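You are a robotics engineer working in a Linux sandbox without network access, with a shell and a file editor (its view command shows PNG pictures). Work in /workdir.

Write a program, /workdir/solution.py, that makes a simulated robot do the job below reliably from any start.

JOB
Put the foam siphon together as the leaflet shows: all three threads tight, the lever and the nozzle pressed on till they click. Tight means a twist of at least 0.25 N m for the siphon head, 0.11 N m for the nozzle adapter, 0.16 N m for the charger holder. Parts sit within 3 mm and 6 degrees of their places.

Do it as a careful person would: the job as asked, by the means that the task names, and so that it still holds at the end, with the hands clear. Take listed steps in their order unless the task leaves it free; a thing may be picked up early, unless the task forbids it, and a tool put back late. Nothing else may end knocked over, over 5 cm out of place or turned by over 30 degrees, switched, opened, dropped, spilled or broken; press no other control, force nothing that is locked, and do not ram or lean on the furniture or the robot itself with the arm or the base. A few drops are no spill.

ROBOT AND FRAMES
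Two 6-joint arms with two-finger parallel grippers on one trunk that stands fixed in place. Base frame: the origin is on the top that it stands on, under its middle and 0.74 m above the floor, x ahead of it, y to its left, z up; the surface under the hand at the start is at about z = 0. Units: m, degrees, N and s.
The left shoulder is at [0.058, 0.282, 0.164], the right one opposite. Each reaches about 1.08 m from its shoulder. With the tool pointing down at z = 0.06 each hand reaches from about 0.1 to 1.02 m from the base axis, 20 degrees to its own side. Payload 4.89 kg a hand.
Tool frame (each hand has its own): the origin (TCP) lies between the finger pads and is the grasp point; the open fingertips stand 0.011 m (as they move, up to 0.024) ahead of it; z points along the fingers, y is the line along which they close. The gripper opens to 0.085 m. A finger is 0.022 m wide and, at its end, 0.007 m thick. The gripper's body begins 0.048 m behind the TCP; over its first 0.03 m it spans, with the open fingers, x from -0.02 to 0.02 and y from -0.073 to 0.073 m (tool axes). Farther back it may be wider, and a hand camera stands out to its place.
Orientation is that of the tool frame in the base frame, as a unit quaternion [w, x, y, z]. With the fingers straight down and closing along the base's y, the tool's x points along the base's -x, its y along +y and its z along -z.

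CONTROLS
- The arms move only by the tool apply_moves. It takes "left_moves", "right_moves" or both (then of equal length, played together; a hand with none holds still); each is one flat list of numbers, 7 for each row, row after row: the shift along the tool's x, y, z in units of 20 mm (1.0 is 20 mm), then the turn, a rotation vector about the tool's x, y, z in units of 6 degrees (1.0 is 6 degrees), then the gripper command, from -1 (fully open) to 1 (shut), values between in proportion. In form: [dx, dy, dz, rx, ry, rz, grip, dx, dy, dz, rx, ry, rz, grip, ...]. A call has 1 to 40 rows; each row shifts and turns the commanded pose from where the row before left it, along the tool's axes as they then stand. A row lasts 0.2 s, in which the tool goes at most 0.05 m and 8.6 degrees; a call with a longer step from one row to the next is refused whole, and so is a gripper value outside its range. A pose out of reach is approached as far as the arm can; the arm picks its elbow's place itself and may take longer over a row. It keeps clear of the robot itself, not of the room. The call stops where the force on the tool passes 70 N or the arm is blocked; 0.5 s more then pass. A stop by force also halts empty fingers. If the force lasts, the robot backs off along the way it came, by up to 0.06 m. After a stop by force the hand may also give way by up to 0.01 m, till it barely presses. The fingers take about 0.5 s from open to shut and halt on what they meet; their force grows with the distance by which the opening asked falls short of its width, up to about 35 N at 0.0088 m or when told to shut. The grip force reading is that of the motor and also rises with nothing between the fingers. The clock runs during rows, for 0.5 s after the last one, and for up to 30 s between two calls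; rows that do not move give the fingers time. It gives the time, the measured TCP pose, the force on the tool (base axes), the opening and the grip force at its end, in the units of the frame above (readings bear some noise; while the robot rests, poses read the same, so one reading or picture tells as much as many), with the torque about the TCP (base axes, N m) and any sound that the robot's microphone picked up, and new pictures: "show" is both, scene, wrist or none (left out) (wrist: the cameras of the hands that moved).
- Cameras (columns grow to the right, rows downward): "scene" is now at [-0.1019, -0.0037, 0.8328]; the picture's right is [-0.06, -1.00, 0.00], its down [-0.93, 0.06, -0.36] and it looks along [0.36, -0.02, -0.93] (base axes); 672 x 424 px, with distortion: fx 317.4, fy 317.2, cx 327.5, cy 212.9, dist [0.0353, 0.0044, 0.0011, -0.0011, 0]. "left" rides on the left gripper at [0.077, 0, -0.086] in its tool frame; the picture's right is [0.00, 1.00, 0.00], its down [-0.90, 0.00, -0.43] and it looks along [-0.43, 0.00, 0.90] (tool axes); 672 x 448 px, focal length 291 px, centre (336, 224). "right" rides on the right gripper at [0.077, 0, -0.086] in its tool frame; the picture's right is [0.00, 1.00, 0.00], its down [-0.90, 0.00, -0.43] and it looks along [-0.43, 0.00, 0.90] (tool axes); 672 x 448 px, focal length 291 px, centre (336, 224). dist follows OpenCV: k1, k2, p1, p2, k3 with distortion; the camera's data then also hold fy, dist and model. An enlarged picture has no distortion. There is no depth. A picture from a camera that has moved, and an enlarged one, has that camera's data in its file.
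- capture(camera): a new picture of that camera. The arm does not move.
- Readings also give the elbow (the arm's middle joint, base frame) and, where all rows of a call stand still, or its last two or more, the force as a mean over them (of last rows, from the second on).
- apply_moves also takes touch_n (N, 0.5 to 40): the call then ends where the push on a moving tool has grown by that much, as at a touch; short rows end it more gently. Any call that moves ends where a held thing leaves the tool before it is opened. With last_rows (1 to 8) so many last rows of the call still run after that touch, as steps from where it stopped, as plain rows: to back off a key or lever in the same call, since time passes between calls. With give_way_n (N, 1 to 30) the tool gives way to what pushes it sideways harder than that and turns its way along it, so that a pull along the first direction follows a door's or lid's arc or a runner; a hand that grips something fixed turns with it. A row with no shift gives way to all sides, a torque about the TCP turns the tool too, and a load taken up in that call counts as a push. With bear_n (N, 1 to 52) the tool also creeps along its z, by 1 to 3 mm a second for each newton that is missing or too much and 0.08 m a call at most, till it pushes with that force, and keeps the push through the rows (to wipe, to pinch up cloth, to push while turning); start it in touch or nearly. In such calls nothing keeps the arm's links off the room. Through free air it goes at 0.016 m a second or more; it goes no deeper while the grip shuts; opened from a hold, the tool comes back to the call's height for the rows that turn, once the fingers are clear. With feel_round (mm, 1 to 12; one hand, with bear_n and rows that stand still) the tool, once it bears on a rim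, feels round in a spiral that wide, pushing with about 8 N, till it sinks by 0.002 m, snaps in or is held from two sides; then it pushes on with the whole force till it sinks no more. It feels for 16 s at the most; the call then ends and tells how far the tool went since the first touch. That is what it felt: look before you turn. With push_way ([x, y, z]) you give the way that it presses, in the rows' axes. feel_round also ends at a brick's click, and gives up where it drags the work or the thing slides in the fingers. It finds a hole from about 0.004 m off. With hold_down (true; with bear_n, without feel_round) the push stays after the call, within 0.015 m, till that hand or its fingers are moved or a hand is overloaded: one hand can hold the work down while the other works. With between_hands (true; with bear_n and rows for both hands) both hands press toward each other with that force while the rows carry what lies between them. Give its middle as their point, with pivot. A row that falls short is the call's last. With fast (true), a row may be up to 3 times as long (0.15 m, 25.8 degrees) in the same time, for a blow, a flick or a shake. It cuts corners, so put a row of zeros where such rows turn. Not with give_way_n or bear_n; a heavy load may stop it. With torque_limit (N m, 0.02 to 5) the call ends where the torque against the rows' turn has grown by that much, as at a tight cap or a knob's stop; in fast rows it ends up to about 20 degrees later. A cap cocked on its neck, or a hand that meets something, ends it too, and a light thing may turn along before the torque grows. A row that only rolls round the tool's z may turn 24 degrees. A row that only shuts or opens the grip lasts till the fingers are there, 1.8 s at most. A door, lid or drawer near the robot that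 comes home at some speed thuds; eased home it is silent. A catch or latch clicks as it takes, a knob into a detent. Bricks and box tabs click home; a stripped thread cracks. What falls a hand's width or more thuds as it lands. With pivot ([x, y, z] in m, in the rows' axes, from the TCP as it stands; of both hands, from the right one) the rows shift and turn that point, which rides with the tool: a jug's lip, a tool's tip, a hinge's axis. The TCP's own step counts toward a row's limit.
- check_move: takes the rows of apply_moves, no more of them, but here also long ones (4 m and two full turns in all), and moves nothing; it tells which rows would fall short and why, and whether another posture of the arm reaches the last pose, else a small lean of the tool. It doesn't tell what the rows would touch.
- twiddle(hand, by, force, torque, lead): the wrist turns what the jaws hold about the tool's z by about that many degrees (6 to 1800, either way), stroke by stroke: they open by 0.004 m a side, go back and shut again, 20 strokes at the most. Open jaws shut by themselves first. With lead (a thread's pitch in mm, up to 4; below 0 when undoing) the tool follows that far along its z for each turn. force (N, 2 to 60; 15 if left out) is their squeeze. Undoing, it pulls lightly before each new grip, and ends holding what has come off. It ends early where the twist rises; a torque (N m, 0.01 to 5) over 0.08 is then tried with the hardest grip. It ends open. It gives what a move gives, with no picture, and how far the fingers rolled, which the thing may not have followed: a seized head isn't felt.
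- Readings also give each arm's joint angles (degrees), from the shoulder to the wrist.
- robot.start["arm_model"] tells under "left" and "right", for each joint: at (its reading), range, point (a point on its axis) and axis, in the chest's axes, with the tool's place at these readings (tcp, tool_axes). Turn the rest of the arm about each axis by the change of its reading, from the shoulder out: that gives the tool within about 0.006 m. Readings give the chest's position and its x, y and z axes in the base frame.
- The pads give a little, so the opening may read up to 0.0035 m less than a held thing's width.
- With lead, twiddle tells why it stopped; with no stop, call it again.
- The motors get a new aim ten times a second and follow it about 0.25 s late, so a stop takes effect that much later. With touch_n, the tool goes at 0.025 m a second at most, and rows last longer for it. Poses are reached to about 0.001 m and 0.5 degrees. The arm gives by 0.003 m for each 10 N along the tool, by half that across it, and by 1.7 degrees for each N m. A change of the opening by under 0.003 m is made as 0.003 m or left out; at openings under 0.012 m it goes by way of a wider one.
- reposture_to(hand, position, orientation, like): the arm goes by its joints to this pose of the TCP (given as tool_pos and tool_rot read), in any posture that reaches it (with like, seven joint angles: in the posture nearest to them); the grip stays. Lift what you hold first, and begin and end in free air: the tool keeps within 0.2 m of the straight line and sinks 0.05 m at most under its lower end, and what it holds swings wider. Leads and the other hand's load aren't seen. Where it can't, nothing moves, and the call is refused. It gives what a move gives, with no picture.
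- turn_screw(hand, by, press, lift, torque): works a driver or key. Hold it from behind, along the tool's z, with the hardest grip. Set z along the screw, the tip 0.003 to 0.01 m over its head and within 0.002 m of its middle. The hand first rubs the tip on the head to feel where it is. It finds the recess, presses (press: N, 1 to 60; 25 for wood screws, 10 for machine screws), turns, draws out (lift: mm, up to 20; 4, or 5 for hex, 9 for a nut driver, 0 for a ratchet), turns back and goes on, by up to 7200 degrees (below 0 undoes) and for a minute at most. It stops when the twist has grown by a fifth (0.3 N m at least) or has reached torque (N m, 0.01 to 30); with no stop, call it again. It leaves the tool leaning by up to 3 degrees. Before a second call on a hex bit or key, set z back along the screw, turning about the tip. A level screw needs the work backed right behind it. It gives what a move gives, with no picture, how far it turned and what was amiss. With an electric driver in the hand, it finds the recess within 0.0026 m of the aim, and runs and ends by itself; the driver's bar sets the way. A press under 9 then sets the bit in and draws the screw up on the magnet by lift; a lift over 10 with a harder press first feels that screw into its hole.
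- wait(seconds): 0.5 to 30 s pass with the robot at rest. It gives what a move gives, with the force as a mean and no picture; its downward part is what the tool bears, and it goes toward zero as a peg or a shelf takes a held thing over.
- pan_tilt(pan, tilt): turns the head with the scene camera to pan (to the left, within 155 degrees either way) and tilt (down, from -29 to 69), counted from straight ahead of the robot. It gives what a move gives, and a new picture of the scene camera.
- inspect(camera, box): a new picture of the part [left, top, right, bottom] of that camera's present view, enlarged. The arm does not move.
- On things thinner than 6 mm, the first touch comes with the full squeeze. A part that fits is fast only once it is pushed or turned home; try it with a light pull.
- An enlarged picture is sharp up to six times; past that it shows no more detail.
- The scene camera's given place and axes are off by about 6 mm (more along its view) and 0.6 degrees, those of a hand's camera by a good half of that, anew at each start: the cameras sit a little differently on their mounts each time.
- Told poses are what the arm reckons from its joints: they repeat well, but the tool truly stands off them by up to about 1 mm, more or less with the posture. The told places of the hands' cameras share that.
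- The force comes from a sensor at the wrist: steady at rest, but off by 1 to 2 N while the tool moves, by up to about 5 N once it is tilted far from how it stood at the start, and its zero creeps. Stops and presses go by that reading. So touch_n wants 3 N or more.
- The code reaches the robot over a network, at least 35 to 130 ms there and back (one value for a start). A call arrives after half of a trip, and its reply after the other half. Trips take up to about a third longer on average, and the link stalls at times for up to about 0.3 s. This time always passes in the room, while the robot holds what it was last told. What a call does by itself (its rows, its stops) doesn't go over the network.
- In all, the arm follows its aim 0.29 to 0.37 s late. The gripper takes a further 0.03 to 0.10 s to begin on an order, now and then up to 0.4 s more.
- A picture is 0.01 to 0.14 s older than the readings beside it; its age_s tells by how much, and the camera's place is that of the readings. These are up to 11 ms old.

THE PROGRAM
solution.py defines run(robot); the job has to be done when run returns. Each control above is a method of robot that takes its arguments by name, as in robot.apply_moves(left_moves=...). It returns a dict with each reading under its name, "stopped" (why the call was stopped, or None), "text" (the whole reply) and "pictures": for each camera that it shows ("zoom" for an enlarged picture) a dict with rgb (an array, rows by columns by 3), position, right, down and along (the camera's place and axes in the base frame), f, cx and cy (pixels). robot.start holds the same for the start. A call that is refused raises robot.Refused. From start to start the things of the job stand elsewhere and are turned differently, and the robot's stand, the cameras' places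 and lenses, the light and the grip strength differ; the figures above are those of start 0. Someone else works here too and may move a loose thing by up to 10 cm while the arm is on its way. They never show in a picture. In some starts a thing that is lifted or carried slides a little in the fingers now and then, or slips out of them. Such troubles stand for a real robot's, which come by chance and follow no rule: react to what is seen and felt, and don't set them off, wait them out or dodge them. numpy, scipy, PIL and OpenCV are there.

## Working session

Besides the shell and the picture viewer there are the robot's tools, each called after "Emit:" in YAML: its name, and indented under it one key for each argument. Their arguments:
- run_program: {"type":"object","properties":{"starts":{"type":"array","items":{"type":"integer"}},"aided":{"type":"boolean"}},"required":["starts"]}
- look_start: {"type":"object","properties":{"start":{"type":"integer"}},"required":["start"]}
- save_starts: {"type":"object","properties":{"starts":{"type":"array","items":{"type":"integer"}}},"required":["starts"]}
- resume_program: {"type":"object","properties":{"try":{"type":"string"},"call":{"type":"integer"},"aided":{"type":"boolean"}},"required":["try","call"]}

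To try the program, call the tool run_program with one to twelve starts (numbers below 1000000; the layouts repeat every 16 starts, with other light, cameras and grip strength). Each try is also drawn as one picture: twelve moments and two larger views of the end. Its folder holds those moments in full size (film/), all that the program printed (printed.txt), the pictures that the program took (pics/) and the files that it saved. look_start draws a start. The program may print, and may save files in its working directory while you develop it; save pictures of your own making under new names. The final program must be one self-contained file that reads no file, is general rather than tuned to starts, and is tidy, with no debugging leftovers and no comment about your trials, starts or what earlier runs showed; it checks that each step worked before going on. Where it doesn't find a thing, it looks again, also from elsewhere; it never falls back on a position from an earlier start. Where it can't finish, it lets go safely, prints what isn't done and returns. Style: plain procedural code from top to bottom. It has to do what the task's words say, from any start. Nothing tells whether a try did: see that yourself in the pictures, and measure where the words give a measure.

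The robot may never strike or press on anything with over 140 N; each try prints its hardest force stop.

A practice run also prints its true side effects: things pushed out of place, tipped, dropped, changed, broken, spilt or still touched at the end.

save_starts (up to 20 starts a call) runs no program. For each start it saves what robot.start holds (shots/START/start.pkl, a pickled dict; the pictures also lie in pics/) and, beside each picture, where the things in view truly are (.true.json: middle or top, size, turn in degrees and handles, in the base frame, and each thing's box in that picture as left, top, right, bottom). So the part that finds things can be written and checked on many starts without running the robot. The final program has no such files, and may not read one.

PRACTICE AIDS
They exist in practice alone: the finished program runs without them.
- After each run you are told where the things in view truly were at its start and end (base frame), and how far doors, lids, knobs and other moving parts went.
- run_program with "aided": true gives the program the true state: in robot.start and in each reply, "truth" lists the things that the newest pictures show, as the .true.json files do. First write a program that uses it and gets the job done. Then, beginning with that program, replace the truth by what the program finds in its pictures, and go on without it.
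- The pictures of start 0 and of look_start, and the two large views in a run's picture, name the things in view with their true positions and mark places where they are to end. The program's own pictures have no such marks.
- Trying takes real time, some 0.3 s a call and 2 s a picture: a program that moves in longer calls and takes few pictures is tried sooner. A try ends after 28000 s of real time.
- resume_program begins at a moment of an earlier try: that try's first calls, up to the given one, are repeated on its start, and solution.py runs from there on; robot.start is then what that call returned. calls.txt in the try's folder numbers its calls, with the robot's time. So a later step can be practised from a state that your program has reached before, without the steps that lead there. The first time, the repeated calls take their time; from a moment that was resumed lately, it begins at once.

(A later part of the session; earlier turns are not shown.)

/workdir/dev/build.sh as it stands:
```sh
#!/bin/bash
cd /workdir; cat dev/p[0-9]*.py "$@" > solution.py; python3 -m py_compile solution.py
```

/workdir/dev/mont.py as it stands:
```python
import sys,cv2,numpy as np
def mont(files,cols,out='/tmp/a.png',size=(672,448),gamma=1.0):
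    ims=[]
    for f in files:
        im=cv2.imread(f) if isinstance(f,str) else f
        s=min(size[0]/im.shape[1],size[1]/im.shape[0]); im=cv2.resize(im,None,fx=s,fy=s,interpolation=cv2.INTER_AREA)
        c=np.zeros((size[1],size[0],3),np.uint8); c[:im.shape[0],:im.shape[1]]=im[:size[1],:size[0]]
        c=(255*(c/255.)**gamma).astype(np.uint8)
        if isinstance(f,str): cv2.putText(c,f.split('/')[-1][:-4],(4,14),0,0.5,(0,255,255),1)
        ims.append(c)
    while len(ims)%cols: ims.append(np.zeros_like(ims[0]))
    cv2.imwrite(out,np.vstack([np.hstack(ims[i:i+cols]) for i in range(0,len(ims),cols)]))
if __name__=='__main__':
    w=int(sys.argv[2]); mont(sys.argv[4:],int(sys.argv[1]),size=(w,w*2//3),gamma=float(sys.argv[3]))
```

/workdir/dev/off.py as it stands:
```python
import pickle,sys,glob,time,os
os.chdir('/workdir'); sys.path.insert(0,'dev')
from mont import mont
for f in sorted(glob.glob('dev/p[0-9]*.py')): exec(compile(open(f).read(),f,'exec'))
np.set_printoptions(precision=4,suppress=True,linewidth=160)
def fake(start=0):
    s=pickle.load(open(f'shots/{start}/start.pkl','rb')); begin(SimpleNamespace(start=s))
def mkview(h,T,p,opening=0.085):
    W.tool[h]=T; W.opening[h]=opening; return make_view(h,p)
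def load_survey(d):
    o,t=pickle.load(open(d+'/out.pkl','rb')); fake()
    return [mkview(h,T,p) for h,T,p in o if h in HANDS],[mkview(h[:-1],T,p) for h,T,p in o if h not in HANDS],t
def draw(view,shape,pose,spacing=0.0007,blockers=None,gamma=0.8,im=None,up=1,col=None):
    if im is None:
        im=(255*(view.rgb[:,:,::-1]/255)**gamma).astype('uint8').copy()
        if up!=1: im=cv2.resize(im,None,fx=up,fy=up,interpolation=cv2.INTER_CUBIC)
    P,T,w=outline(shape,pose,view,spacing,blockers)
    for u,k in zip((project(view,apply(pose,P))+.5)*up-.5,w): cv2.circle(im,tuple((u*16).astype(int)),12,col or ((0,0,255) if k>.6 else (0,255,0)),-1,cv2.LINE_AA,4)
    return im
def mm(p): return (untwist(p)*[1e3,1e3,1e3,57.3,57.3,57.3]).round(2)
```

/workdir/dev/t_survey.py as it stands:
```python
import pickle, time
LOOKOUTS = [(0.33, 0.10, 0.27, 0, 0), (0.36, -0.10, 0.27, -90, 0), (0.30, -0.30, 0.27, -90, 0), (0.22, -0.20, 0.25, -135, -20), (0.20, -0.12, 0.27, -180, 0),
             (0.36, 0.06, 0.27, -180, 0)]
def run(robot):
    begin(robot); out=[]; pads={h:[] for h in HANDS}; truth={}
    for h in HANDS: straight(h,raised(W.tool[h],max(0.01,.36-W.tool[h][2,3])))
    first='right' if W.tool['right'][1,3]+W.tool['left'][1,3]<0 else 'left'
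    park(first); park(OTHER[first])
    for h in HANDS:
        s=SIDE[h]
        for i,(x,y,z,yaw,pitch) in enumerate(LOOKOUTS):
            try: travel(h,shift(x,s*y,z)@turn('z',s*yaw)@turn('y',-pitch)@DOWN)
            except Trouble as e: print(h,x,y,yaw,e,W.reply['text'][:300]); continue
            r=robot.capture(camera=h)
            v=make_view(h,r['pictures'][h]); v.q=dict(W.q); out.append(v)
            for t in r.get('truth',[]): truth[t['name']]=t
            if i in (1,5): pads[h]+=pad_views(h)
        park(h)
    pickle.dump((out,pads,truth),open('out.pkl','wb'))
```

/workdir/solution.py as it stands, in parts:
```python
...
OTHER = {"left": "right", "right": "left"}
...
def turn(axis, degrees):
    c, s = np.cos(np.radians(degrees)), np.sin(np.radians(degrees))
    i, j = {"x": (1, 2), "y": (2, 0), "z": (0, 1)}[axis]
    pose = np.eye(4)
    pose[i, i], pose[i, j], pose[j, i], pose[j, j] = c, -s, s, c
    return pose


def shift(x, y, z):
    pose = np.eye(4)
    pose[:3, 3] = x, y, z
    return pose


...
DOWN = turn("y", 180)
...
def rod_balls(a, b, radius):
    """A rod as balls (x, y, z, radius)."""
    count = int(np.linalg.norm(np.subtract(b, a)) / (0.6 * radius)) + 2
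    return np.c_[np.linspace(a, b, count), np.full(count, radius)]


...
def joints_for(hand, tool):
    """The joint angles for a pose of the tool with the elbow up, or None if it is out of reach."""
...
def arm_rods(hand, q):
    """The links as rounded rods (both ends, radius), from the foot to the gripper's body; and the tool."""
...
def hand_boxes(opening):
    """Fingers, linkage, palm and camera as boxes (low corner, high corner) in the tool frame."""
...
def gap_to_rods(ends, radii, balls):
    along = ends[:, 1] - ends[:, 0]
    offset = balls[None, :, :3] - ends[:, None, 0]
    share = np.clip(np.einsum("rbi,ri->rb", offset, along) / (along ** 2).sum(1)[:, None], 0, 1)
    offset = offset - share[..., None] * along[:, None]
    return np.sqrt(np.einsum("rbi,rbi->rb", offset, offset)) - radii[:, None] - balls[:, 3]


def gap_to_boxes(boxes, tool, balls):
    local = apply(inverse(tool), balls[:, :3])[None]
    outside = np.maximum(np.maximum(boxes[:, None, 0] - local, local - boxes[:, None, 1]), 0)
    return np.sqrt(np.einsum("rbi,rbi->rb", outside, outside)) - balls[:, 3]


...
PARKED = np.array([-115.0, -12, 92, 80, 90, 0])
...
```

Emit:
run_program:
  starts: [0,1,2,3,4,5,6,7]
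  aided: true

```text
start 0: the program ran to its end; ended at 84 s after 47 calls; force stops 0; side effects: none; picture: runs/008_start0/film.png
truly, at the start (base frame, m): siphon bottle middle [0.295, 0.043, 0.073], turned -170.0 degrees; infusion sieve middle [0.38, 0.203, 0.018], turned -84.0 degrees; head gasket middle [0.24, 0.15, 0.023], turned 90.0 degrees; piston valve middle [0.178, 0.19, 0.012], turned 179.0 degrees; gas charger middle [0.144, -0.162, 0.033], turned 38.0 degrees; siphon head middle [0.087, 0.148, 0.028], turned 38.0 degrees; nozzle adapter middle [0.205, -0.216, 0.011], turned 28.0 degrees; siphon lever middle [0.406, 0.116, 0.008], turned -36.0 degrees; charger holder middle [0.161, 0.053, 0.015], turned -117.0 degrees; foam nozzle middle [0.111, -0.018, 0.008], turned 63.0 degrees; siphon leaflet middle [0.587, 0.032, 0.133], turned -90.0 degrees; gun valve middle [0.347, -0.401, 0.029], turned 90.0 degrees
truly, at the end (base frame, m): siphon bottle middle [0.295, 0.043, 0.073], turned -170.0 degrees; infusion sieve middle [0.38, 0.203, 0.018], turned -84.0 degrees; head gasket middle [0.24, 0.15, 0.023], turned 90.0 degrees; piston valve middle [0.178, 0.19, 0.012], turned 179.0 degrees; gas charger middle [0.144, -0.162, 0.033], turned 38.0 degrees; siphon head middle [0.087, 0.148, 0.028], turned 38.0 degrees; nozzle adapter middle [0.205, -0.216, 0.011], turned 28.0 degrees; siphon lever middle [0.406, 0.116, 0.008], turned -36.0 degrees; charger holder middle [0.161, 0.053, 0.015], turned -117.0 degrees; foam nozzle middle [0.111, -0.018, 0.008], turned 63.0 degrees
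left 0.22 -0.2 -135 the left arm is held up: None clock: 31.1
left_tool_pos: [0.2968, -0.2963, 0.2695]
left_tool_rot: [0.0, 0.718, 0.696, 0.009]
left_contact_force: [-0.3, -0.1, 0.1]
left_moment: [0.02, -0.04, 0.0]
left_opening: 0.0851
left_gripper_force: 0.1
left_joint angles: [61.8, 36.5, 0.0, 52.6, 88.7, 91.0, -30.0]
left_elbow: [0.173, 0.1939, 
right 0.22 -0.2 -135 the right arm is held up: None clock: 66.4
left_tool_pos: [0.0135, 0.8368, 0.4055]
left_tool_rot: [0.0, 0.844, -0.536, 0.003]
left_contact_force: [-0.4, 0.4, -0.3]
left_moment: [-0.06, -0.06, 0.0]
left_opening: 0.0851
left_gripper_force: 0.0
left_joint angles: [-115.1, -11.9, 0.0, 91.9, 79.7, 89.8, 0.1]
left_elbow: [0.104, 0.3439

start 1: the program ran to its end; ended at 82 s after 45 calls; force stops 0; side effects: none; picture: runs/008_start1/film.png
truly, at the start (base frame, m): siphon bottle middle [0.324, 0.107, 0.073], turned -35.0 degrees; infusion sieve middle [0.413, 0.099, 0.018], turned -95.0 degrees; head gasket middle [0.248, 0.212, 0.023], turned 98.0 degrees; piston valve middle [0.126, 0.272, 0.012], turned -165.0 degrees; gas charger middle [0.401, 0.204, 0.033], turned 72.0 degrees; siphon head middle [0.257, 0.423, 0.028], turned -50.0 degrees; nozzle adapter middle [0.055, 0.072, 0.011], turned -172.0 degrees; siphon lever middle [0.196, -0.121, 0.006], turned 122.0 degrees; charger holder middle [0.131, 0.087, 0.015], turned -27.0 degrees; foam nozzle middle [0.401, -0.177, 0.008], turned 123.0 degrees; siphon leaflet middle [0.588, 0.215, 0.133], turned -100.0 degrees; charger rack middle [0.302, -0.065, 0.019], turned -79.0 degrees; sieve rack middle [0.281, 0.263, 0.017], turned -82.0 degrees
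truly, at the end (base frame, m): siphon bottle middle [0.324, 0.107, 0.073], turned -35.0 degrees; infusion sieve middle [0.413, 0.099, 0.018], turned -95.0 degrees; head gasket middle [0.248, 0.212, 0.023], turned 98.0 degrees; piston valve middle [0.126, 0.272, 0.012], turned -165.0 degrees; gas charger middle [0.401, 0.204, 0.033], turned 72.0 degrees; siphon head middle [0.257, 0.423, 0.028], turned -50.0 degrees; nozzle adapter middle [0.055, 0.072, 0.011], turned -172.0 degrees; siphon lever middle [0.196, -0.121, 0.006], turned 122.0 degrees; charger holder middle [0.131, 0.087, 0.015], turned -27.0 degrees; foam nozzle middle [0.401, -0.177, 0.008], turned 123.0 degrees
left 0.22 -0.2 -135 the left arm is held up: None clock: 31.6
left_tool_pos: [0.2945, -0.2946, 0.268]
left_tool_rot: [-0.002, 0.723, 0.691, 0.01]
left_contact_force: [0.1, 0.1, 0.3]
left_moment: [-0.01, 0.01, 0.0]
left_opening: 0.0851
left_gripper_force: 0.1
left_joint angles: [61.9, 36.2, 0.0, 53.1, 88.8, 91.0, -30.7]
left_elbow: [0.172, 0.1949, 0
right 0.22 -0.2 -135 the right arm is held up: None clock: 64.4
left_tool_pos: [0.0135, 0.8374, 0.406]
left_tool_rot: [0.001, 0.842, -0.539, -0.001]
left_contact_force: [1.2, -0.9, 0.0]
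left_moment: [0.12, 0.17, -0.02]
left_opening: 0.0851
left_gripper_force: 0.1
left_joint angles: [-114.9, -11.9, 0.0, 91.9, 80.0, 90.2, -0.1]
left_elbow: [0.1029, 0.3

start 2: the program ran to its end; ended at 90 s after 51 calls; force stops 0; side effects: none; picture: runs/008_start2/film.png
truly, at the start (base frame, m): siphon bottle middle [0.308, 0.015, 0.073], turned 38.0 degrees; infusion sieve middle [0.088, 0.142, 0.018], turned -42.0 degrees; head gasket middle [0.221, 0.162, 0.023], turned 94.0 degrees; gas charger middle [0.154, 0.007, 0.033], turned -37.0 degrees; siphon head middle [-0.005, 0.213, 0.028], turned 9.0 degrees; nozzle adapter middle [0.088, -0.035, 0.011], turned -100.0 degrees; siphon lever middle [0.219, 0.077, 0.008], turned -85.0 degrees; charger holder middle [0.083, -0.107, 0.015], turned -89.0 degrees; foam nozzle middle [0.366, -0.129, 0.008], turned -40.0 degrees; siphon leaflet middle [0.535, 0.144, 0.133], turned -83.0 degrees; gun valve middle [0.297, -0.401, 0.029], turned 90.0 degrees; gun valve middle [0.297, -0.449, 0.029], turned 90.0 degrees; gun valve middle [0.252, -0.401, 0.029], turned 90.0 degrees; gun valve middle [0.252, -0.449, 0.029], turned 90.0 degrees; soda gun leaflet middle [0.529, -0.64, 0.133], turned -90.0 degrees; gun valve middle [0.207, -0.401, 0.029], turned 90.0 degrees
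truly, at the end (base frame, m): siphon bottle middle [0.308, 0.015, 0.073], turned 38.0 degrees; infusion sieve middle [0.088, 0.142, 0.018], turned -42.0 degrees; head gasket middle [0.221, 0.162, 0.023], turned 94.0 degrees; piston valve middle [0.0, 0.128, 0.012], turned 162.0 degrees; gas charger middle [0.154, 0.007, 0.033], turned -37.0 degrees; siphon head middle [-0.005, 0.213, 0.028], turned 9.0 degrees; nozzle adapter middle [0.088, -0.035, 0.011], turned -100.0 degrees; siphon lever middle [0.219, 0.077, 0.008], turned -85.0 degrees; charger holder middle [0.083, -0.107, 0.015], turned -89.0 degrees; foam nozzle middle [0.366, -0.129, 0.008], turned -40.0 degrees
left 0.22 -0.2 -135 the left arm is held up: None clock: 32.5
left_tool_pos: [0.2952, -0.2953, 0.2689]
left_tool_rot: [0.002, 0.72, 0.694, 0.012]
left_contact_force: [0.6, 0.1, 0.3]
left_moment: [0.02, 0.08, -0.02]
left_opening: 0.0851
left_gripper_force: 0.0
left_joint angles: [62.0, 36.1, 0.0, 53.3, 89.3, 91.3, -30.1]
left_elbow: [0.172, 0.1959, 
right 0.22 -0.2 -135 the right arm is held up: None clock: 72.6
left_tool_pos: [0.0133, 0.8371, 0.4059]
left_tool_rot: [-0.001, 0.843, -0.538, 0.0]
left_contact_force: [-0.1, 0.2, 0.1]
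left_moment: [-0.02, 0.0, 0.0]
left_opening: 0.0851
left_gripper_force: 0.0
left_joint angles: [-115.1, -12.0, 0.0, 92.0, 80.0, 89.9, -0.2]
left_elbow: [0.1042, 0.3429

start 3: the program ran to its end; ended at 84 s after 47 calls; force stops 0; side effects: none; picture: runs/008_start3/film.png
truly, at the start (base frame, m): siphon bottle middle [0.125, 0.1, 0.073], turned -168.0 degrees; infusion sieve middle [0.13, 0.295, 0.018], turned 37.0 degrees; head gasket middle [0.249, 0.277, 0.023], turned 96.0 degrees; gas charger middle [0.216, 0.182, 0.033], turned 176.0 degrees; siphon head middle [0.399, 0.172, 0.028], turned 87.0 degrees; nozzle adapter middle [0.217, -0.178, 0.011], turned -90.0 degrees; siphon lever middle [0.391, -0.149, 0.008], turned 33.0 degrees; charger holder middle [0.228, 0.095, 0.015], turned -78.0 degrees; foam nozzle middle [0.312, 0.077, 0.008], turned -11.0 degrees; siphon leaflet middle [0.562, 0.093, 0.133], turned -92.0 degrees; charger rack middle [0.302, -0.037, 0.019], turned -89.0 degrees; gun valve middle [0.347, -0.301, 0.029], turned 90.0 degrees
truly, at the end (base frame, m): siphon bottle middle [0.125, 0.1, 0.073], turned -168.0 degrees; infusion sieve middle [0.13, 0.295, 0.018], turned 37.0 degrees; head gasket middle [0.249, 0.277, 0.023], turned 96.0 degrees; piston valve middle [0.202, 0.398, 0.02], turned -35.0 degrees; gas charger middle [0.216, 0.182, 0.033], turned 176.0 degrees; siphon head middle [0.399, 0.172, 0.028], turned 87.0 degrees; nozzle adapter middle [0.217, -0.178, 0.011], turned -90.0 degrees; siphon lever middle [0.391, -0.149, 0.008], turned 33.0 degrees; charger holder middle [0.228, 0.095, 0.015], turned -78.0 degrees; foam nozzle middle [0.312, 0.077, 0.008], turned -11.0 degrees
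left 0.22 -0.2 -135 the left arm is held up: None clock: 31.9
left_tool_pos: [0.2953, -0.2949, 0.2689]
left_tool_rot: [-0.002, 0.722, 0.692, 0.008]
left_contact_force: [0.6, -0.2, -0.2]
left_moment: [0.05, 0.09, 0.03]
left_opening: 0.0851
left_gripper_force: 0.0
left_joint angles: [61.8, 36.2, 0.0, 53.1, 88.9, 90.9, -30.6]
left_elbow: [0.1721, 0.19
right 0.22 -0.2 -135 the right arm is held up: None clock: 67.7
left_tool_pos: [0.0133, 0.838, 0.4057]
left_tool_rot: [-0.001, 0.842, -0.539, -0.002]
left_contact_force: [0.6, -0.2, 0.0]
left_moment: [0.04, 0.09, 0.0]
left_opening: 0.0851
left_gripper_force: 0.0
left_joint angles: [-114.9, -12.1, 0.0, 92.1, 80.3, 90.0, -0.2]
left_elbow: [0.1038, 0.34

start 4: the program ran to its end; ended at 91 s after 53 calls; force stops 0; side effects: none; picture: runs/008_start4/film.png
truly, at the start (base frame, m): siphon bottle middle [0.297, 0.049, 0.073], turned 14.0 degrees; infusion sieve middle [0.158, -0.071, 0.018], turned -141.0 degrees; head gasket middle [0.23, 0.144, 0.023], turned 88.0 degrees; piston valve middle [0.323, -0.015, 0.012], turned -67.0 degrees; gas charger middle [0.08, -0.245, 0.033], turned -94.0 degrees; siphon head middle [0.142, 0.287, 0.028], turned -141.0 degrees; nozzle adapter middle [0.198, -0.257, 0.011], turned 59.0 degrees; siphon lever middle [0.345, -0.067, 0.016], turned -121.0 degrees; charger holder middle [0.403, -0.168, 0.023], turned -134.0 degrees; foam nozzle middle [0.177, 0.056, 0.008], turned 108.0 degrees; siphon leaflet middle [0.571, 0.148, 0.133], turned -99.0 degrees; gun valve middle [0.348, -0.401, 0.029], turned 90.0 degrees; gun valve middle [0.348, -0.449, 0.029], turned 90.0 degrees; gun valve middle [0.303, -0.401, 0.029], turned 90.0 degrees; gun valve middle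 [0.303, -0.449, 0.029], turned 90.0 degrees; soda gun leaflet middle [0.579, -0.64, 0.133], turned -90.0 degrees
truly, at the end (base frame, m): siphon bottle middle [0.297, 0.049, 0.073], turned 14.0 degrees; infusion sieve middle [0.158, -0.071, 0.018], turned -141.0 degrees; head gasket middle [0.23, 0.144, 0.023], turned 88.0 degrees; piston valve middle [0.323, -0.015, 0.012], turned -67.0 degrees; gas charger middle [0.08, -0.245, 0.033], turned -94.0 degrees; siphon head middle [0.142, 0.287, 0.028], turned -141.0 degrees; nozzle adapter middle [0.198, -0.257, 0.011], turned 59.0 degrees; siphon lever middle [0.345, -0.067, 0.016], turned -121.0 degrees; charger holder middle [0.403, -0.168, 0.023], turned -134.0 degrees; foam nozzle middle [0.177, 0.056, 0.008], turned 108.0 degrees
left 0.22 -0.2 -135 the left arm is held up: None clock: 32.8
left_tool_pos: [0.2973, -0.2973, 0.2694]
left_tool_rot: [-0.004, 0.715, 0.699, 0.006]
left_contact_force: [-0.8, 0.2, 0.7]
left_moment: [-0.03, -0.12, 0.0]
left_opening: 0.0851
left_gripper_force: 0.1
left_joint angles: [61.7, 36.8, 0.0, 52.0, 88.2, 90.6, -29.6]
left_elbow: [0.1749, 0.19
right 0.22 -0.2 -135 the right arm is held up: None clock: 72.0
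left_tool_pos: [0.0135, 0.8363, 0.4063]
left_tool_rot: [-0.001, 0.844, -0.537, 0.0]
left_contact_force: [-0.4, 0.8, 0.9]
left_moment: [-0.11, -0.05, 0.0]
left_opening: 0.0851
left_gripper_force: 0.1
left_joint angles: [-115.1, -12.1, 0.0, 92.0, 79.9, 89.9, 0.0]
left_elbow: [0.104, 0.342,

start 5: the program ran to its end; ended at 85 s after 48 calls; force stops 0; side effects: none; picture: runs/008_start5/film.png
truly, at the start (base frame, m): siphon bottle middle [0.384, -0.08, 0.073], turned -28.0 degrees; infusion sieve middle [0.159, 0.126, 0.018], turned 176.0 degrees; head gasket middle [0.267, 0.126, 0.023], turned 74.0 degrees; piston valve middle [0.318, 0.219, 0.02], turned 33.0 degrees; gas charger middle [0.159, -0.116, 0.041], turned 47.0 degrees; siphon head middle [0.025, 0.223, 0.028], turned 179.0 degrees; nozzle adapter middle [0.292, -0.238, 0.011], turned -161.0 degrees; siphon lever middle [0.16, -0.219, 0.008], turned -10.0 degrees; charger holder middle [0.253, -0.058, 0.023], turned 99.0 degrees; foam nozzle middle [0.244, -0.173, 0.014], turned -27.0 degrees; soda gun leaflet middle [0.579, -0.64, 0.133], turned -90.0 degrees; siphon leaflet middle [0.576, 0.057, 0.133], turned -98.0 degrees; gun valve middle [0.347, -0.449, 0.029], turned 90.0 degrees; gun valve middle [0.347, -0.401, 0.029], turned 90.0 degrees; gun valve middle [0.302, -0.449, 0.029], turned 90.0 degrees; gun valve middle [0.302, -0.401, 0.029], turned 90.0 degrees
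truly, at the end (base frame, m): siphon bottle middle [0.384, -0.08, 0.073], turned -28.0 degrees; infusion sieve middle [0.159, 0.126, 0.018], turned 176.0 degrees; head gasket middle [0.267, 0.126, 0.023], turned 74.0 degrees; piston valve middle [0.318, 0.219, 0.02], turned 33.0 degrees; gas charger middle [0.159, -0.116, 0.041], turned 47.0 degrees; siphon head middle [0.025, 0.223, 0.028], turned 179.0 degrees; nozzle adapter middle [0.292, -0.238, 0.011], turned -161.0 degrees; siphon lever middle [0.16, -0.219, 0.008], turned -10.0 degrees; charger holder middle [0.253, -0.058, 0.023], turned 99.0 degrees; foam nozzle middle [0.244, -0.173, 0.014], turned -27.0 degrees
left 0.22 -0.2 -135 the left arm is held up: None clock: 32.5
left_tool_pos: [0.2969, -0.2967, 0.2686]
left_tool_rot: [-0.002, 0.717, 0.697, 0.007]
left_contact_force: [1.0, -0.2, -0.4]
left_moment: [0.05, 0.12, -0.02]
left_opening: 0.0852
left_gripper_force: 0.2
left_joint angles: [61.7, 36.6, 0.0, 52.5, 88.7, 90.7, -29.9]
left_elbow: [0.1742, 0.1
right 0.22 -0.2 -135 the right arm is held up: None clock: 67.5
left_tool_pos: [0.0129, 0.8369, 0.406]
left_tool_rot: [0.0, 0.843, -0.537, -0.001]
left_contact_force: [0.6, 0.0, -0.3]
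left_moment: [-0.03, 0.08, -0.03]
left_opening: 0.0852
left_gripper_force: 0.0
left_joint angles: [-115.1, -12.1, 0.0, 92.0, 80.0, 90.0, -0.1]
left_elbow: [0.104, 0.343

start 6: the program ran to its end; ended at 86 s after 49 calls; force stops 0; side effects: none; picture: runs/008_start6/film.png
truly, at the start (base frame, m): siphon bottle middle [0.223, 0.034, 0.073], turned -14.0 degrees; infusion sieve middle [0.409, 0.263, 0.018], turned 42.0 degrees; head gasket middle [0.24, 0.15, 0.023], turned 90.0 degrees; gas charger middle [0.097, -0.008, 0.033], turned 120.0 degrees; siphon head middle [0.24, 0.351, 0.028], turned 34.0 degrees; nozzle adapter middle [0.205, -0.206, 0.019], turned 82.0 degrees; siphon lever middle [0.387, -0.168, 0.008], turned 24.0 degrees; charger holder middle [0.122, 0.137, 0.015], turned 69.0 degrees; foam nozzle middle [0.406, 0.129, 0.008], turned -32.0 degrees; siphon leaflet middle [0.581, 0.09, 0.133], turned -98.0 degrees; charger rack middle [0.267, -0.165, 0.019], turned -82.0 degrees
truly, at the end (base frame, m): siphon bottle middle [0.223, 0.034, 0.073], turned -14.0 degrees; infusion sieve middle [0.409, 0.263, 0.018], turned 42.0 degrees; head gasket middle [0.24, 0.15, 0.023], turned 90.0 degrees; piston valve middle [0.32, 0.248, 0.02], turned -30.0 degrees; gas charger middle [0.097, -0.008, 0.033], turned 120.0 degrees; siphon head middle [0.24, 0.351, 0.028], turned 34.0 degrees; nozzle adapter middle [0.205, -0.206, 0.019], turned 82.0 degrees; siphon lever middle [0.387, -0.168, 0.008], turned 24.0 degrees; charger holder middle [0.122, 0.137, 0.015], turned 69.0 degrees; foam nozzle middle [0.406, 0.129, 0.008], turned -32.0 degrees
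left 0.22 -0.2 -135 the left arm is held up: None clock: 32.5
left_tool_pos: [0.2968, -0.2966, 0.2688]
left_tool_rot: [-0.003, 0.714, 0.7, 0.006]
left_contact_force: [-0.2, 0.1, 0.6]
left_moment: [-0.02, -0.04, 0.0]
left_opening: 0.0853
left_gripper_force: 0.1
left_joint angles: [61.6, 36.6, 0.0, 52.4, 88.5, 90.5, -29.5]
left_elbow: [0.1741, 0.1939
right 0.22 -0.2 -135 the right arm is held up: None clock: 70.0
left_tool_pos: [0.0136, 0.8372, 0.4062]
left_tool_rot: [0.001, 0.843, -0.538, -0.001]
left_contact_force: [0.2, -0.2, 0.2]
left_moment: [0.02, 0.02, 0.02]
left_opening: 0.0853
left_gripper_force: 0.2
left_joint angles: [-114.8, -11.9, 0.0, 91.9, 79.9, 90.2, 0.1]
left_elbow: [0.1032, 0.34

start 7: the program ran to its end; ended at 86 s after 47 calls; force stops 0; side effects: none; picture: runs/008_start7/film.png
truly, at the start (base frame, m): siphon bottle middle [0.272, 0.055, 0.073], turned 126.0 degrees; infusion sieve middle [0.061, 0.204, 0.018], turned 53.0 degrees; head gasket middle [0.24, 0.15, 0.023], turned 90.0 degrees; piston valve middle [0.121, 0.172, 0.012], turned -22.0 degrees; gas charger middle [0.41, 0.02, 0.033], turned -166.0 degrees; siphon head middle [0.375, 0.117, 0.032], turned -44.0 degrees; nozzle adapter middle [0.164, 0.049, 0.011], turned -135.0 degrees; siphon lever middle [0.397, 0.222, 0.008], turned -85.0 degrees; charger holder middle [0.248, -0.067, 0.023], turned 99.0 degrees; foam nozzle middle [0.322, -0.021, 0.008], turned 7.0 degrees; siphon leaflet middle [0.558, -0.068, 0.133], turned -88.0 degrees; gun valve middle [0.348, -0.401, 0.029], turned 90.0 degrees
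truly, at the end (base frame, m): siphon bottle middle [0.272, 0.055, 0.073], turned 126.0 degrees; infusion sieve middle [0.061, 0.204, 0.018], turned 53.0 degrees; head gasket middle [0.24, 0.15, 0.023], turned 90.0 degrees; piston valve middle [0.121, 0.172, 0.012], turned -22.0 degrees; gas charger middle [0.41, 0.02, 0.033], turned -166.0 degrees; siphon head middle [0.375, 0.117, 0.032], turned -44.0 degrees; nozzle adapter middle [0.164, 0.049, 0.011], turned -135.0 degrees; siphon lever middle [0.397, 0.222, 0.008], turned -85.0 degrees; charger holder middle [0.248, -0.067, 0.023], turned 99.0 degrees; foam nozzle middle [0.322, -0.021, 0.008], turned 7.0 degrees
left 0.22 -0.2 -135 the left arm is held up: None clock: 32.0
left_tool_pos: [0.2956, -0.2957, 0.2686]
left_tool_rot: [-0.002, 0.72, 0.693, 0.008]
left_contact_force: [0.1, -0.1, -0.1]
left_moment: [0.03, 0.01, -0.01]
left_opening: 0.0851
left_gripper_force: 0.1
left_joint angles: [61.8, 36.4, 0.0, 52.8, 88.8, 90.8, -30.4]
left_elbow: [0.1729, 0.19
right 0.22 -0.2 -135 the right arm is held up: None clock: 67.9
left_tool_pos: [0.0136, 0.8374, 0.4062]
left_tool_rot: [-0.001, 0.842, -0.539, -0.001]
left_contact_force: [-0.2, -0.1, -0.1]
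left_moment: [0.03, -0.02, 0.01]
left_opening: 0.0851
left_gripper_force: 0.1
left_joint angles: [-115.0, -12.1, 0.0, 92.1, 80.2, 90.0, -0.2]
left_elbow: [0.104,
```

```bash
cd /workdir; cat > /tmp/v.py <<'E'
exec(open('dev/off.py').read())
fake()
def gaps(h,q,qo):
    o=OTHER[h]; e,r,t=arm_rods(h,q); eo,ro,to=arm_rods(o,qo); res=[]
    for i in range(len(ro)):
        b=rod_balls(*eo[i],ro[i]); g=gap_to_rods(e,r,b).min(1); gb=gap_to_boxes(hand_boxes(.085),t,b).min(1)
        res.append((round(g.min(),3),'rod',int(g.argmin()),'vs',i)); res.append((round(gb.min(),3),'box',int(gb.argmin()),'vs',i))
    return sorted(res)[:4]
q=np.array([61.8,36.4,52.8,88.8,90.8,-30.4])
print(gaps('left',q,PARKED))
for x,y,z,yaw,p in [(0.30,-0.30,0.27,-90,0),(0.22,-0.20,0.25,-135,-20),(0.20,-0.12,0.27,-180,0)]:
    T=shift(x,y,z)@turn('z',yaw)@turn('y',-p)@DOWN; q=joints_for('left',T); print(q.round(),gaps('left',q,PARKED))
for P in ([-115,-12,92,80,90,0],[-100,0,92,92,90,0],[-90,10,92,102,90,0],[-140,10,92,102,90,0],[-160,10,92,102,90,0],[-115,15,80,95,90,0]):
    e,r,t=arm_rods('right',np.array(P,float)); print(P,e[2,1],e[3,1],t[:3,3])
E
python3 /tmp/v.py; sed -i 's/(0.22, -0.20, 0.25, -135, -20), (0.20, -0.12, 0.27, -180, 0),/(0.20, -0.12, 0.27, -180, 0), (0.22, -0.20, 0.25, -135, -20),/; s/e,W.reply\[.text.\]\[:300\])/e)/' dev/t_survey.py; dev/build.sh dev/t_survey.py; grep -n "LOOKOUTS =" -A1 solution.py
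```

```text
[(np.float64(0.025), 'rod', 8, 'vs', 4), (np.float64(0.035), 'rod', 8, 'vs', 3), (np.float64(0.05), 'box', 10, 'vs', 3), (np.float64(0.115), 'rod', 7, 'vs', 5)]
[ 61.  37.  52.  89.  90. -29.] [(np.float64(0.027), 'rod', 8, 'vs', 4), (np.float64(0.039), 'rod', 8, 'vs', 3), (np.float64(0.053), 'box', 10, 'vs', 3), (np.float64(0.119), 'rod', 7, 'vs', 5)]
[ 70.  26.  72.  89. 108. -63.] [(np.float64(0.022), 'rod', 8, 'vs', 4), (np.float64(0.043), 'rod', 8, 'vs', 5), (np.float64(0.066), 'rod', 8, 'vs', 3), (np.float64(0.11), 'box', 10, 'vs', 3)]
[  62.    8.   93.  101.   90. -118.] [(np.float64(0.145), 'rod', 8, 'vs', 4), (np.float64(0.163), 'rod', 8, 'vs', 5), (np.float64(0.189), 'rod', 8, 'vs', 3), (np.float64(0.19), 'box', 3, 'vs', 3)]
[-115, -12, 92, 80, 90, 0] [ 0.205  -0.4876  0.164 ] [ 0.2224 -0.3982  0.5797] [ 0.0134 -0.8371  0.4058]
[-100, 0, 92, 92, 90, 0] [ 0.2176 -0.4478  0.164 ] [ 0.1959 -0.444   0.589 ] [ 0.1066 -0.9276  0.3333]
[-90, 10, 92, 102, 90, 0] [ 0.22  -0.42   0.164] [ 0.198  -0.4938  0.5825] [ 0.194  -0.9772  0.259 ]
[-140, 10, 92, 102, 90, 0] [ 0.1628 -0.5426  0.164 ] [ 0.0922 -0.5732  0.5825] [-0.2807 -0.8808  0.259 ]
[-160, 10, 92, 102, 90, 0] [ 0.1147 -0.5704  0.164 ] [ 0.0378 -0.5749  0.5825] [-0.4178 -0.7365  0.259 ]
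[-115, 15, 80, 95, 90, 0] [ 0.205  -0.4876  0.164 ] [ 0.1386 -0.578   0.5745] [-0.0723 -1.0209  0.2984]
705:LOOKOUTS = [(0.33, 0.10, 0.27, 0, 0), (0.36, -0.10, 0.27, -90, 0), (0.30, -0.30, 0.27, -90, 0), (0.20, -0.12, 0.27, -180, 0), (0.22, -0.20, 0.25, -135, -20),
706-             (0.36, 0.06, 0.27, -180, 0)]
```

Emit:
run_program:
  starts: [8,9,10,11,12,13,14,15]
  aided: true

```text
start 8: the program ran to its end; ended at 87 s after 45 calls; force stops 0; side effects: none; picture: runs/009_start8/film.png
truly, at the start (base frame, m): siphon bottle middle [0.307, -0.05, 0.073], turned 176.0 degrees; infusion sieve middle [0.185, -0.062, 0.018], turned -40.0 degrees; head gasket middle [0.281, 0.093, 0.023], turned 79.0 degrees; gas charger middle [0.367, -0.404, 0.033], turned 147.0 degrees; siphon head middle [0.135, 0.105, 0.028], turned 146.0 degrees; nozzle adapter middle [0.065, -0.068, 0.011], turned 82.0 degrees; siphon lever middle [0.102, -0.255, 0.008], turned 150.0 degrees; charger holder middle [0.157, -0.273, 0.023], turned 65.0 degrees; foam nozzle middle [0.38, -0.081, 0.008], turned 95.0 degrees; siphon leaflet middle [0.595, -0.078, 0.133], turned -85.0 degrees; gun valve middle [0.348, -0.501, 0.029], turned 90.0 degrees; gun valve middle [0.303, -0.501, 0.029], turned 90.0 degrees; gun valve middle [0.348, -0.549, 0.029], turned 90.0 degrees; gun valve middle [0.303, -0.549, 0.029], turned 90.0 degrees; gun valve middle [0.258, -0.501, 0.029], turned 90.0 degrees; gun valve middle [0.258, -0.549, 0.029], turned 90.0 degrees
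truly, at the end (base frame, m): siphon bottle middle [0.307, -0.05, 0.073], turned 176.0 degrees; infusion sieve middle [0.185, -0.062, 0.018], turned -40.0 degrees; head gasket middle [0.281, 0.093, 0.023], turned 79.0 degrees; piston valve middle [0.333, 0.135, 0.02], turned -163.0 degrees; gas charger middle [0.367, -0.404, 0.033], turned 147.0 degrees; siphon head middle [0.135, 0.105, 0.028], turned 146.0 degrees; nozzle adapter middle [0.065, -0.068, 0.011], turned 82.0 degrees; siphon lever middle [0.102, -0.255, 0.008], turned 150.0 degrees; charger holder middle [0.157, -0.273, 0.023], turned 65.0 degrees; foam nozzle middle [0.38, -0.081, 0.008], turned 95.0 degrees

start 9: the program ran to its end; ended at 91 s after 50 calls; force stops 0; side effects: none; picture: runs/009_start9/film.png
truly, at the start (base frame, m): siphon bottle middle [0.133, 0.097, 0.073], turned -48.0 degrees; infusion sieve middle [0.106, -0.038, 0.018], turned -101.0 degrees; head gasket middle [0.24, 0.05, 0.023], turned 90.0 degrees; piston valve middle [0.274, 0.239, 0.012], turned 147.0 degrees; gas charger middle [0.232, -0.088, 0.033], turned 40.0 degrees; siphon head middle [0.31, -0.059, 0.028], turned -78.0 degrees; nozzle adapter middle [0.142, -0.146, 0.011], turned 62.0 degrees; siphon lever middle [0.415, -0.055, 0.008], turned 38.0 degrees; charger holder middle [0.296, -0.415, 0.015], turned -13.0 degrees; foam nozzle middle [0.178, -0.051, 0.008], turned 24.0 degrees; siphon leaflet middle [0.578, -0.12, 0.133], turned -91.0 degrees; gun valve middle [0.348, -0.501, 0.029], turned 90.0 degrees; gun valve middle [0.348, -0.549, 0.029], turned 90.0 degrees; sieve rack middle [0.28, 0.095, 0.017], turned -90.0 degrees; valve rack middle [0.28, -0.525,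 0.008], turned -90.0 degrees
truly, at the end (base frame, m): siphon bottle middle [0.133, 0.097, 0.073], turned -48.0 degrees; infusion sieve middle [0.106, -0.038, 0.018], turned -101.0 degrees; head gasket middle [0.24, 0.05, 0.023], turned 90.0 degrees; piston valve middle [0.274, 0.239, 0.012], turned 147.0 degrees; gas charger middle [0.232, -0.088, 0.033], turned 40.0 degrees; siphon head middle [0.31, -0.059, 0.028], turned -78.0 degrees; nozzle adapter middle [0.142, -0.146, 0.011], turned 62.0 degrees; siphon lever middle [0.415, -0.055, 0.008], turned 38.0 degrees; charger holder middle [0.296, -0.415, 0.015], turned -13.0 degrees; foam nozzle middle [0.178, -0.051, 0.008], turned 24.0 degrees

start 10: the program ran to its end; ended at 90 s after 49 calls; force stops 0; side effects: none; picture: runs/009_start10/film.png
truly, at the start (base frame, m): siphon bottle middle [0.024, 0.172, 0.073], turned 8.0 degrees; infusion sieve middle [0.128, 0.158, 0.018], turned -9.0 degrees; head gasket middle [0.24, 0.25, 0.023], turned 90.0 degrees; piston valve middle [0.389, 0.448, 0.012], turned 71.0 degrees; gas charger middle [0.396, 0.058, 0.033], turned 27.0 degrees; siphon head middle [0.246, 0.149, 0.028], turned 82.0 degrees; nozzle adapter middle [0.351, 0.05, 0.018], turned 168.0 degrees; siphon lever middle [0.37, 0.129, 0.008], turned 35.0 degrees; charger holder middle [0.11, 0.078, 0.015], turned -83.0 degrees; foam nozzle middle [0.106, 0.217, 0.008], turned -153.0 degrees; siphon leaflet middle [0.56, 0.102, 0.133], turned -90.0 degrees; charger rack middle [0.28, -0.035, 0.019], turned -90.0 degrees
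truly, at the end (base frame, m): siphon bottle middle [0.024, 0.172, 0.073], turned 8.0 degrees; infusion sieve middle [0.128, 0.158, 0.018], turned -9.0 degrees; head gasket middle [0.24, 0.25, 0.023], turned 90.0 degrees; piston valve middle [0.389, 0.448, 0.012], turned 71.0 degrees; gas charger middle [0.396, 0.058, 0.033], turned 27.0 degrees; siphon head middle [0.246, 0.149, 0.028], turned 82.0 degrees; nozzle adapter middle [0.351, 0.05, 0.018], turned 168.0 degrees; siphon lever middle [0.37, 0.129, 0.008], turned 35.0 degrees; charger holder middle [0.11, 0.078, 0.015], turned -83.0 degrees; foam nozzle middle [0.106, 0.217, 0.008], turned -153.0 degrees

start 11: the program ran to its end; ended at 89 s after 49 calls; force stops 0; side effects: none; picture: runs/009_start11/film.png
truly, at the start (base frame, m): siphon bottle middle [0.139, -0.14, 0.073], turned -173.0 degrees; infusion sieve middle [0.094, 0.264, 0.018], turned -172.0 degrees; head gasket middle [0.24, 0.15, 0.023], turned 90.0 degrees; gas charger middle [0.443, -0.076, 0.033], turned 178.0 degrees; siphon head middle [0.136, -0.008, 0.028], turned -58.0 degrees; nozzle adapter middle [0.474, -0.195, 0.011], turned 12.0 degrees; siphon lever middle [0.359, -0.026, 0.008], turned 180.0 degrees; charger holder middle [0.269, -0.112, 0.023], turned -12.0 degrees; foam nozzle middle [0.409, 0.137, 0.008], turned -103.0 degrees; soda gun leaflet middle [0.579, -0.64, 0.133], turned -90.0 degrees; siphon leaflet middle [0.583, 0.053, 0.133], turned -88.0 degrees; gun valve middle [0.348, -0.449, 0.029], turned 90.0 degrees; gun valve middle [0.348, -0.401, 0.029], turned 90.0 degrees; gun valve middle [0.303, -0.449, 0.029], turned 90.0 degrees; gun valve middle [0.303, -0.401, 0.029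], turned 90.0 degrees; valve rack middle [0.28, -0.425, 0.008], turned -90.0 degrees
truly, at the end (base frame, m): siphon bottle middle [0.139, -0.14, 0.073], turned -173.0 degrees; infusion sieve middle [0.094, 0.264, 0.018], turned -172.0 degrees; head gasket middle [0.24, 0.15, 0.023], turned 90.0 degrees; piston valve middle [0.334, 0.076, 0.012], turned -59.0 degrees; gas charger middle [0.443, -0.076, 0.033], turned 178.0 degrees; siphon head middle [0.136, -0.008, 0.028], turned -58.0 degrees; nozzle adapter middle [0.474, -0.195, 0.011], turned 12.0 degrees; siphon lever middle [0.359, -0.026, 0.008], turned 180.0 degrees; charger holder middle [0.269, -0.112, 0.023], turned -12.0 degrees; foam nozzle middle [0.409, 0.137, 0.008], turned -103.0 degrees

start 12: the program ran to its end; ended at 88 s after 45 calls; force stops 0; side effects: none; picture: runs/009_start12/film.png
truly, at the start (base frame, m): siphon bottle middle [0.06, 0.125, 0.073], turned -86.0 degrees; head gasket middle [0.233, 0.244, 0.023], turned 87.0 degrees; gas charger middle [0.305, 0.15, 0.033], turned 47.0 degrees; siphon head middle [0.412, 0.185, 0.028], turned -107.0 degrees; nozzle adapter middle [0.405, -0.144, 0.011], turned 168.0 degrees; siphon lever middle [0.416, 0.098, 0.008], turned 29.0 degrees; charger holder middle [0.237, 0.115, 0.015], turned 65.0 degrees; foam nozzle middle [0.154, -0.049, 0.008], turned 107.0 degrees; siphon leaflet middle [0.581, 0.014, 0.133], turned -95.0 degrees; charger rack middle [0.28, -0.035, 0.019], turned -90.0 degrees
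truly, at the end (base frame, m): siphon bottle middle [0.06, 0.125, 0.073], turned -86.0 degrees; infusion sieve middle [0.209, 0.435, 0.018], turned -104.0 degrees; head gasket middle [0.233, 0.244, 0.023], turned 87.0 degrees; piston valve middle [0.164, 0.119, 0.012], turned -107.0 degrees; gas charger middle [0.305, 0.15, 0.033], turned 47.0 degrees; siphon head middle [0.412, 0.185, 0.028], turned -107.0 degrees; nozzle adapter middle [0.405, -0.144, 0.011], turned 168.0 degrees; siphon lever middle [0.416, 0.098, 0.008], turned 29.0 degrees; charger holder middle [0.237, 0.115, 0.015], turned 65.0 degrees; foam nozzle middle [0.154, -0.049, 0.008], turned 107.0 degrees

start 13: the program ran to its end; ended at 89 s after 47 calls; force stops 0; side effects: none; picture: runs/009_start13/film.png
truly, at the start (base frame, m): siphon bottle middle [0.116, 0.083, 0.073], turned -79.0 degrees; infusion sieve middle [0.401, 0.228, 0.018], turned 176.0 degrees; head gasket middle [0.219, 0.249, 0.023], turned 91.0 degrees; gas charger middle [0.418, -0.156, 0.033], turned -134.0 degrees; siphon head middle [0.467, 0.35, 0.028], turned 118.0 degrees; nozzle adapter middle [0.308, 0.114, 0.011], turned -16.0 degrees; siphon lever middle [0.139, 0.168, 0.008], turned 91.0 degrees; charger holder middle [0.099, -0.047, 0.015], turned 157.0 degrees; foam nozzle middle [0.248, 0.093, 0.008], turned -166.0 degrees; siphon leaflet middle [0.59, 0.047, 0.133], turned -91.0 degrees; charger rack middle [0.28, -0.035, 0.019], turned -90.0 degrees; gun valve middle [0.347, -0.301, 0.029], turned 90.0 degrees
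truly, at the end (base frame, m): siphon bottle middle [0.116, 0.083, 0.073], turned -79.0 degrees; infusion sieve middle [0.401, 0.228, 0.018], turned 176.0 degrees; head gasket middle [0.219, 0.249, 0.023], turned 91.0 degrees; piston valve middle [0.108, 0.25, 0.012], turned -129.0 degrees; gas charger middle [0.418, -0.156, 0.033], turned -134.0 degrees; siphon head middle [0.467, 0.35, 0.028], turned 118.0 degrees; nozzle adapter middle [0.308, 0.114, 0.011], turned -16.0 degrees; siphon lever middle [0.139, 0.168, 0.008], turned 91.0 degrees; charger holder middle [0.099, -0.047, 0.015], turned 157.0 degrees; foam nozzle middle [0.248, 0.093, 0.008], turned -166.0 degrees

start 14: the program ran to its end; ended at 83 s after 45 calls; force stops 0; side effects: none; picture: runs/009_start14/film.png
truly, at the start (base frame, m): siphon bottle middle [0.39, 0.045, 0.073], turned -85.0 degrees; infusion sieve middle [0.375, 0.146, 0.022], turned 72.0 degrees; head gasket middle [0.24, 0.15, 0.023], turned 90.0 degrees; piston valve middle [0.434, 0.275, 0.012], turned 21.0 degrees; gas charger middle [0.225, 0.055, 0.033], turned 53.0 degrees; siphon head middle [0.168, 0.295, 0.028], turned -51.0 degrees; nozzle adapter middle [0.082, -0.055, 0.011], turned -90.0 degrees; siphon lever middle [0.158, -0.073, 0.008], turned 102.0 degrees; charger holder middle [0.392, -0.237, 0.015], turned -33.0 degrees; foam nozzle middle [0.256, -0.268, 0.008], turned 118.0 degrees; siphon leaflet middle [0.581, 0.01, 0.133], turned -84.0 degrees; gun valve middle [0.348, -0.401, 0.029], turned 90.0 degrees; gun valve middle [0.348, -0.449, 0.029], turned 90.0 degrees; gun valve middle [0.303, -0.401, 0.029], turned 90.0 degrees; soda gun leaflet middle [0.579, -0.64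, 0.133], turned -90.0 degrees; sieve rack middle [0.28, 0.195, 0.017], turned -90.0 degrees
truly, at the end (base frame, m): siphon bottle middle [0.39, 0.045, 0.073], turned -85.0 degrees; infusion sieve middle [0.375, 0.146, 0.022], turned 72.0 degrees; head gasket middle [0.24, 0.15, 0.023], turned 90.0 degrees; piston valve middle [0.434, 0.275, 0.012], turned 21.0 degrees; gas charger middle [0.225, 0.055, 0.033], turned 53.0 degrees; siphon head middle [0.168, 0.295, 0.028], turned -51.0 degrees; nozzle adapter middle [0.082, -0.055, 0.011], turned -90.0 degrees; siphon lever middle [0.158, -0.073, 0.008], turned 102.0 degrees; charger holder middle [0.392, -0.237, 0.015], turned -33.0 degrees; foam nozzle middle [0.256, -0.268, 0.008], turned 118.0 degrees

start 15: the program ran to its end; ended at 93 s after 50 calls; force stops 0; side effects: none; picture: runs/009_start15/film.png
truly, at the start (base frame, m): siphon bottle middle [0.392, 0.075, 0.073], turned 34.0 degrees; infusion sieve middle [0.232, 0.092, 0.018], turned -85.0 degrees; head gasket middle [0.26, 0.213, 0.023], turned 68.0 degrees; gas charger middle [0.236, -0.259, 0.033], turned -57.0 degrees; siphon head middle [0.367, 0.308, 0.036], turned 16.0 degrees; nozzle adapter middle [0.414, -0.161, 0.011], turned -104.0 degrees; siphon lever middle [0.304, 0.031, 0.008], turned -8.0 degrees; charger holder middle [0.268, -0.166, 0.023], turned -99.0 degrees; foam nozzle middle [0.403, -0.078, 0.008], turned -90.0 degrees; siphon leaflet middle [0.554, 0.071, 0.133], turned -93.0 degrees; sieve rack middle [0.314, 0.24, 0.017], turned -112.0 degrees; soda gun leaflet middle [0.579, -0.64, 0.133], turned -90.0 degrees; gun valve middle [0.347, -0.401, 0.029], turned 90.0 degrees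; gun valve middle [0.347, -0.449, 0.029], turned 90.0 degrees
truly, at the end (base frame, m): siphon bottle middle [0.392, 0.075, 0.073], turned 34.0 degrees; infusion sieve middle [0.232, 0.092, 0.018], turned -85.0 degrees; head gasket middle [0.26, 0.213, 0.023], turned 68.0 degrees; piston valve middle [0.183, 0.125, 0.012], turned 20.0 degrees; gas charger middle [0.236, -0.259, 0.033], turned -57.0 degrees; siphon head middle [0.367, 0.308, 0.036], turned 16.0 degrees; nozzle adapter middle [0.414, -0.161, 0.011], turned -104.0 degrees; siphon lever middle [0.304, 0.031, 0.008], turned -8.0 degrees; charger holder middle [0.268, -0.166, 0.023], turned -99.0 degrees; foam nozzle middle [0.403, -0.078, 0.008], turned -90.0 degrees
```

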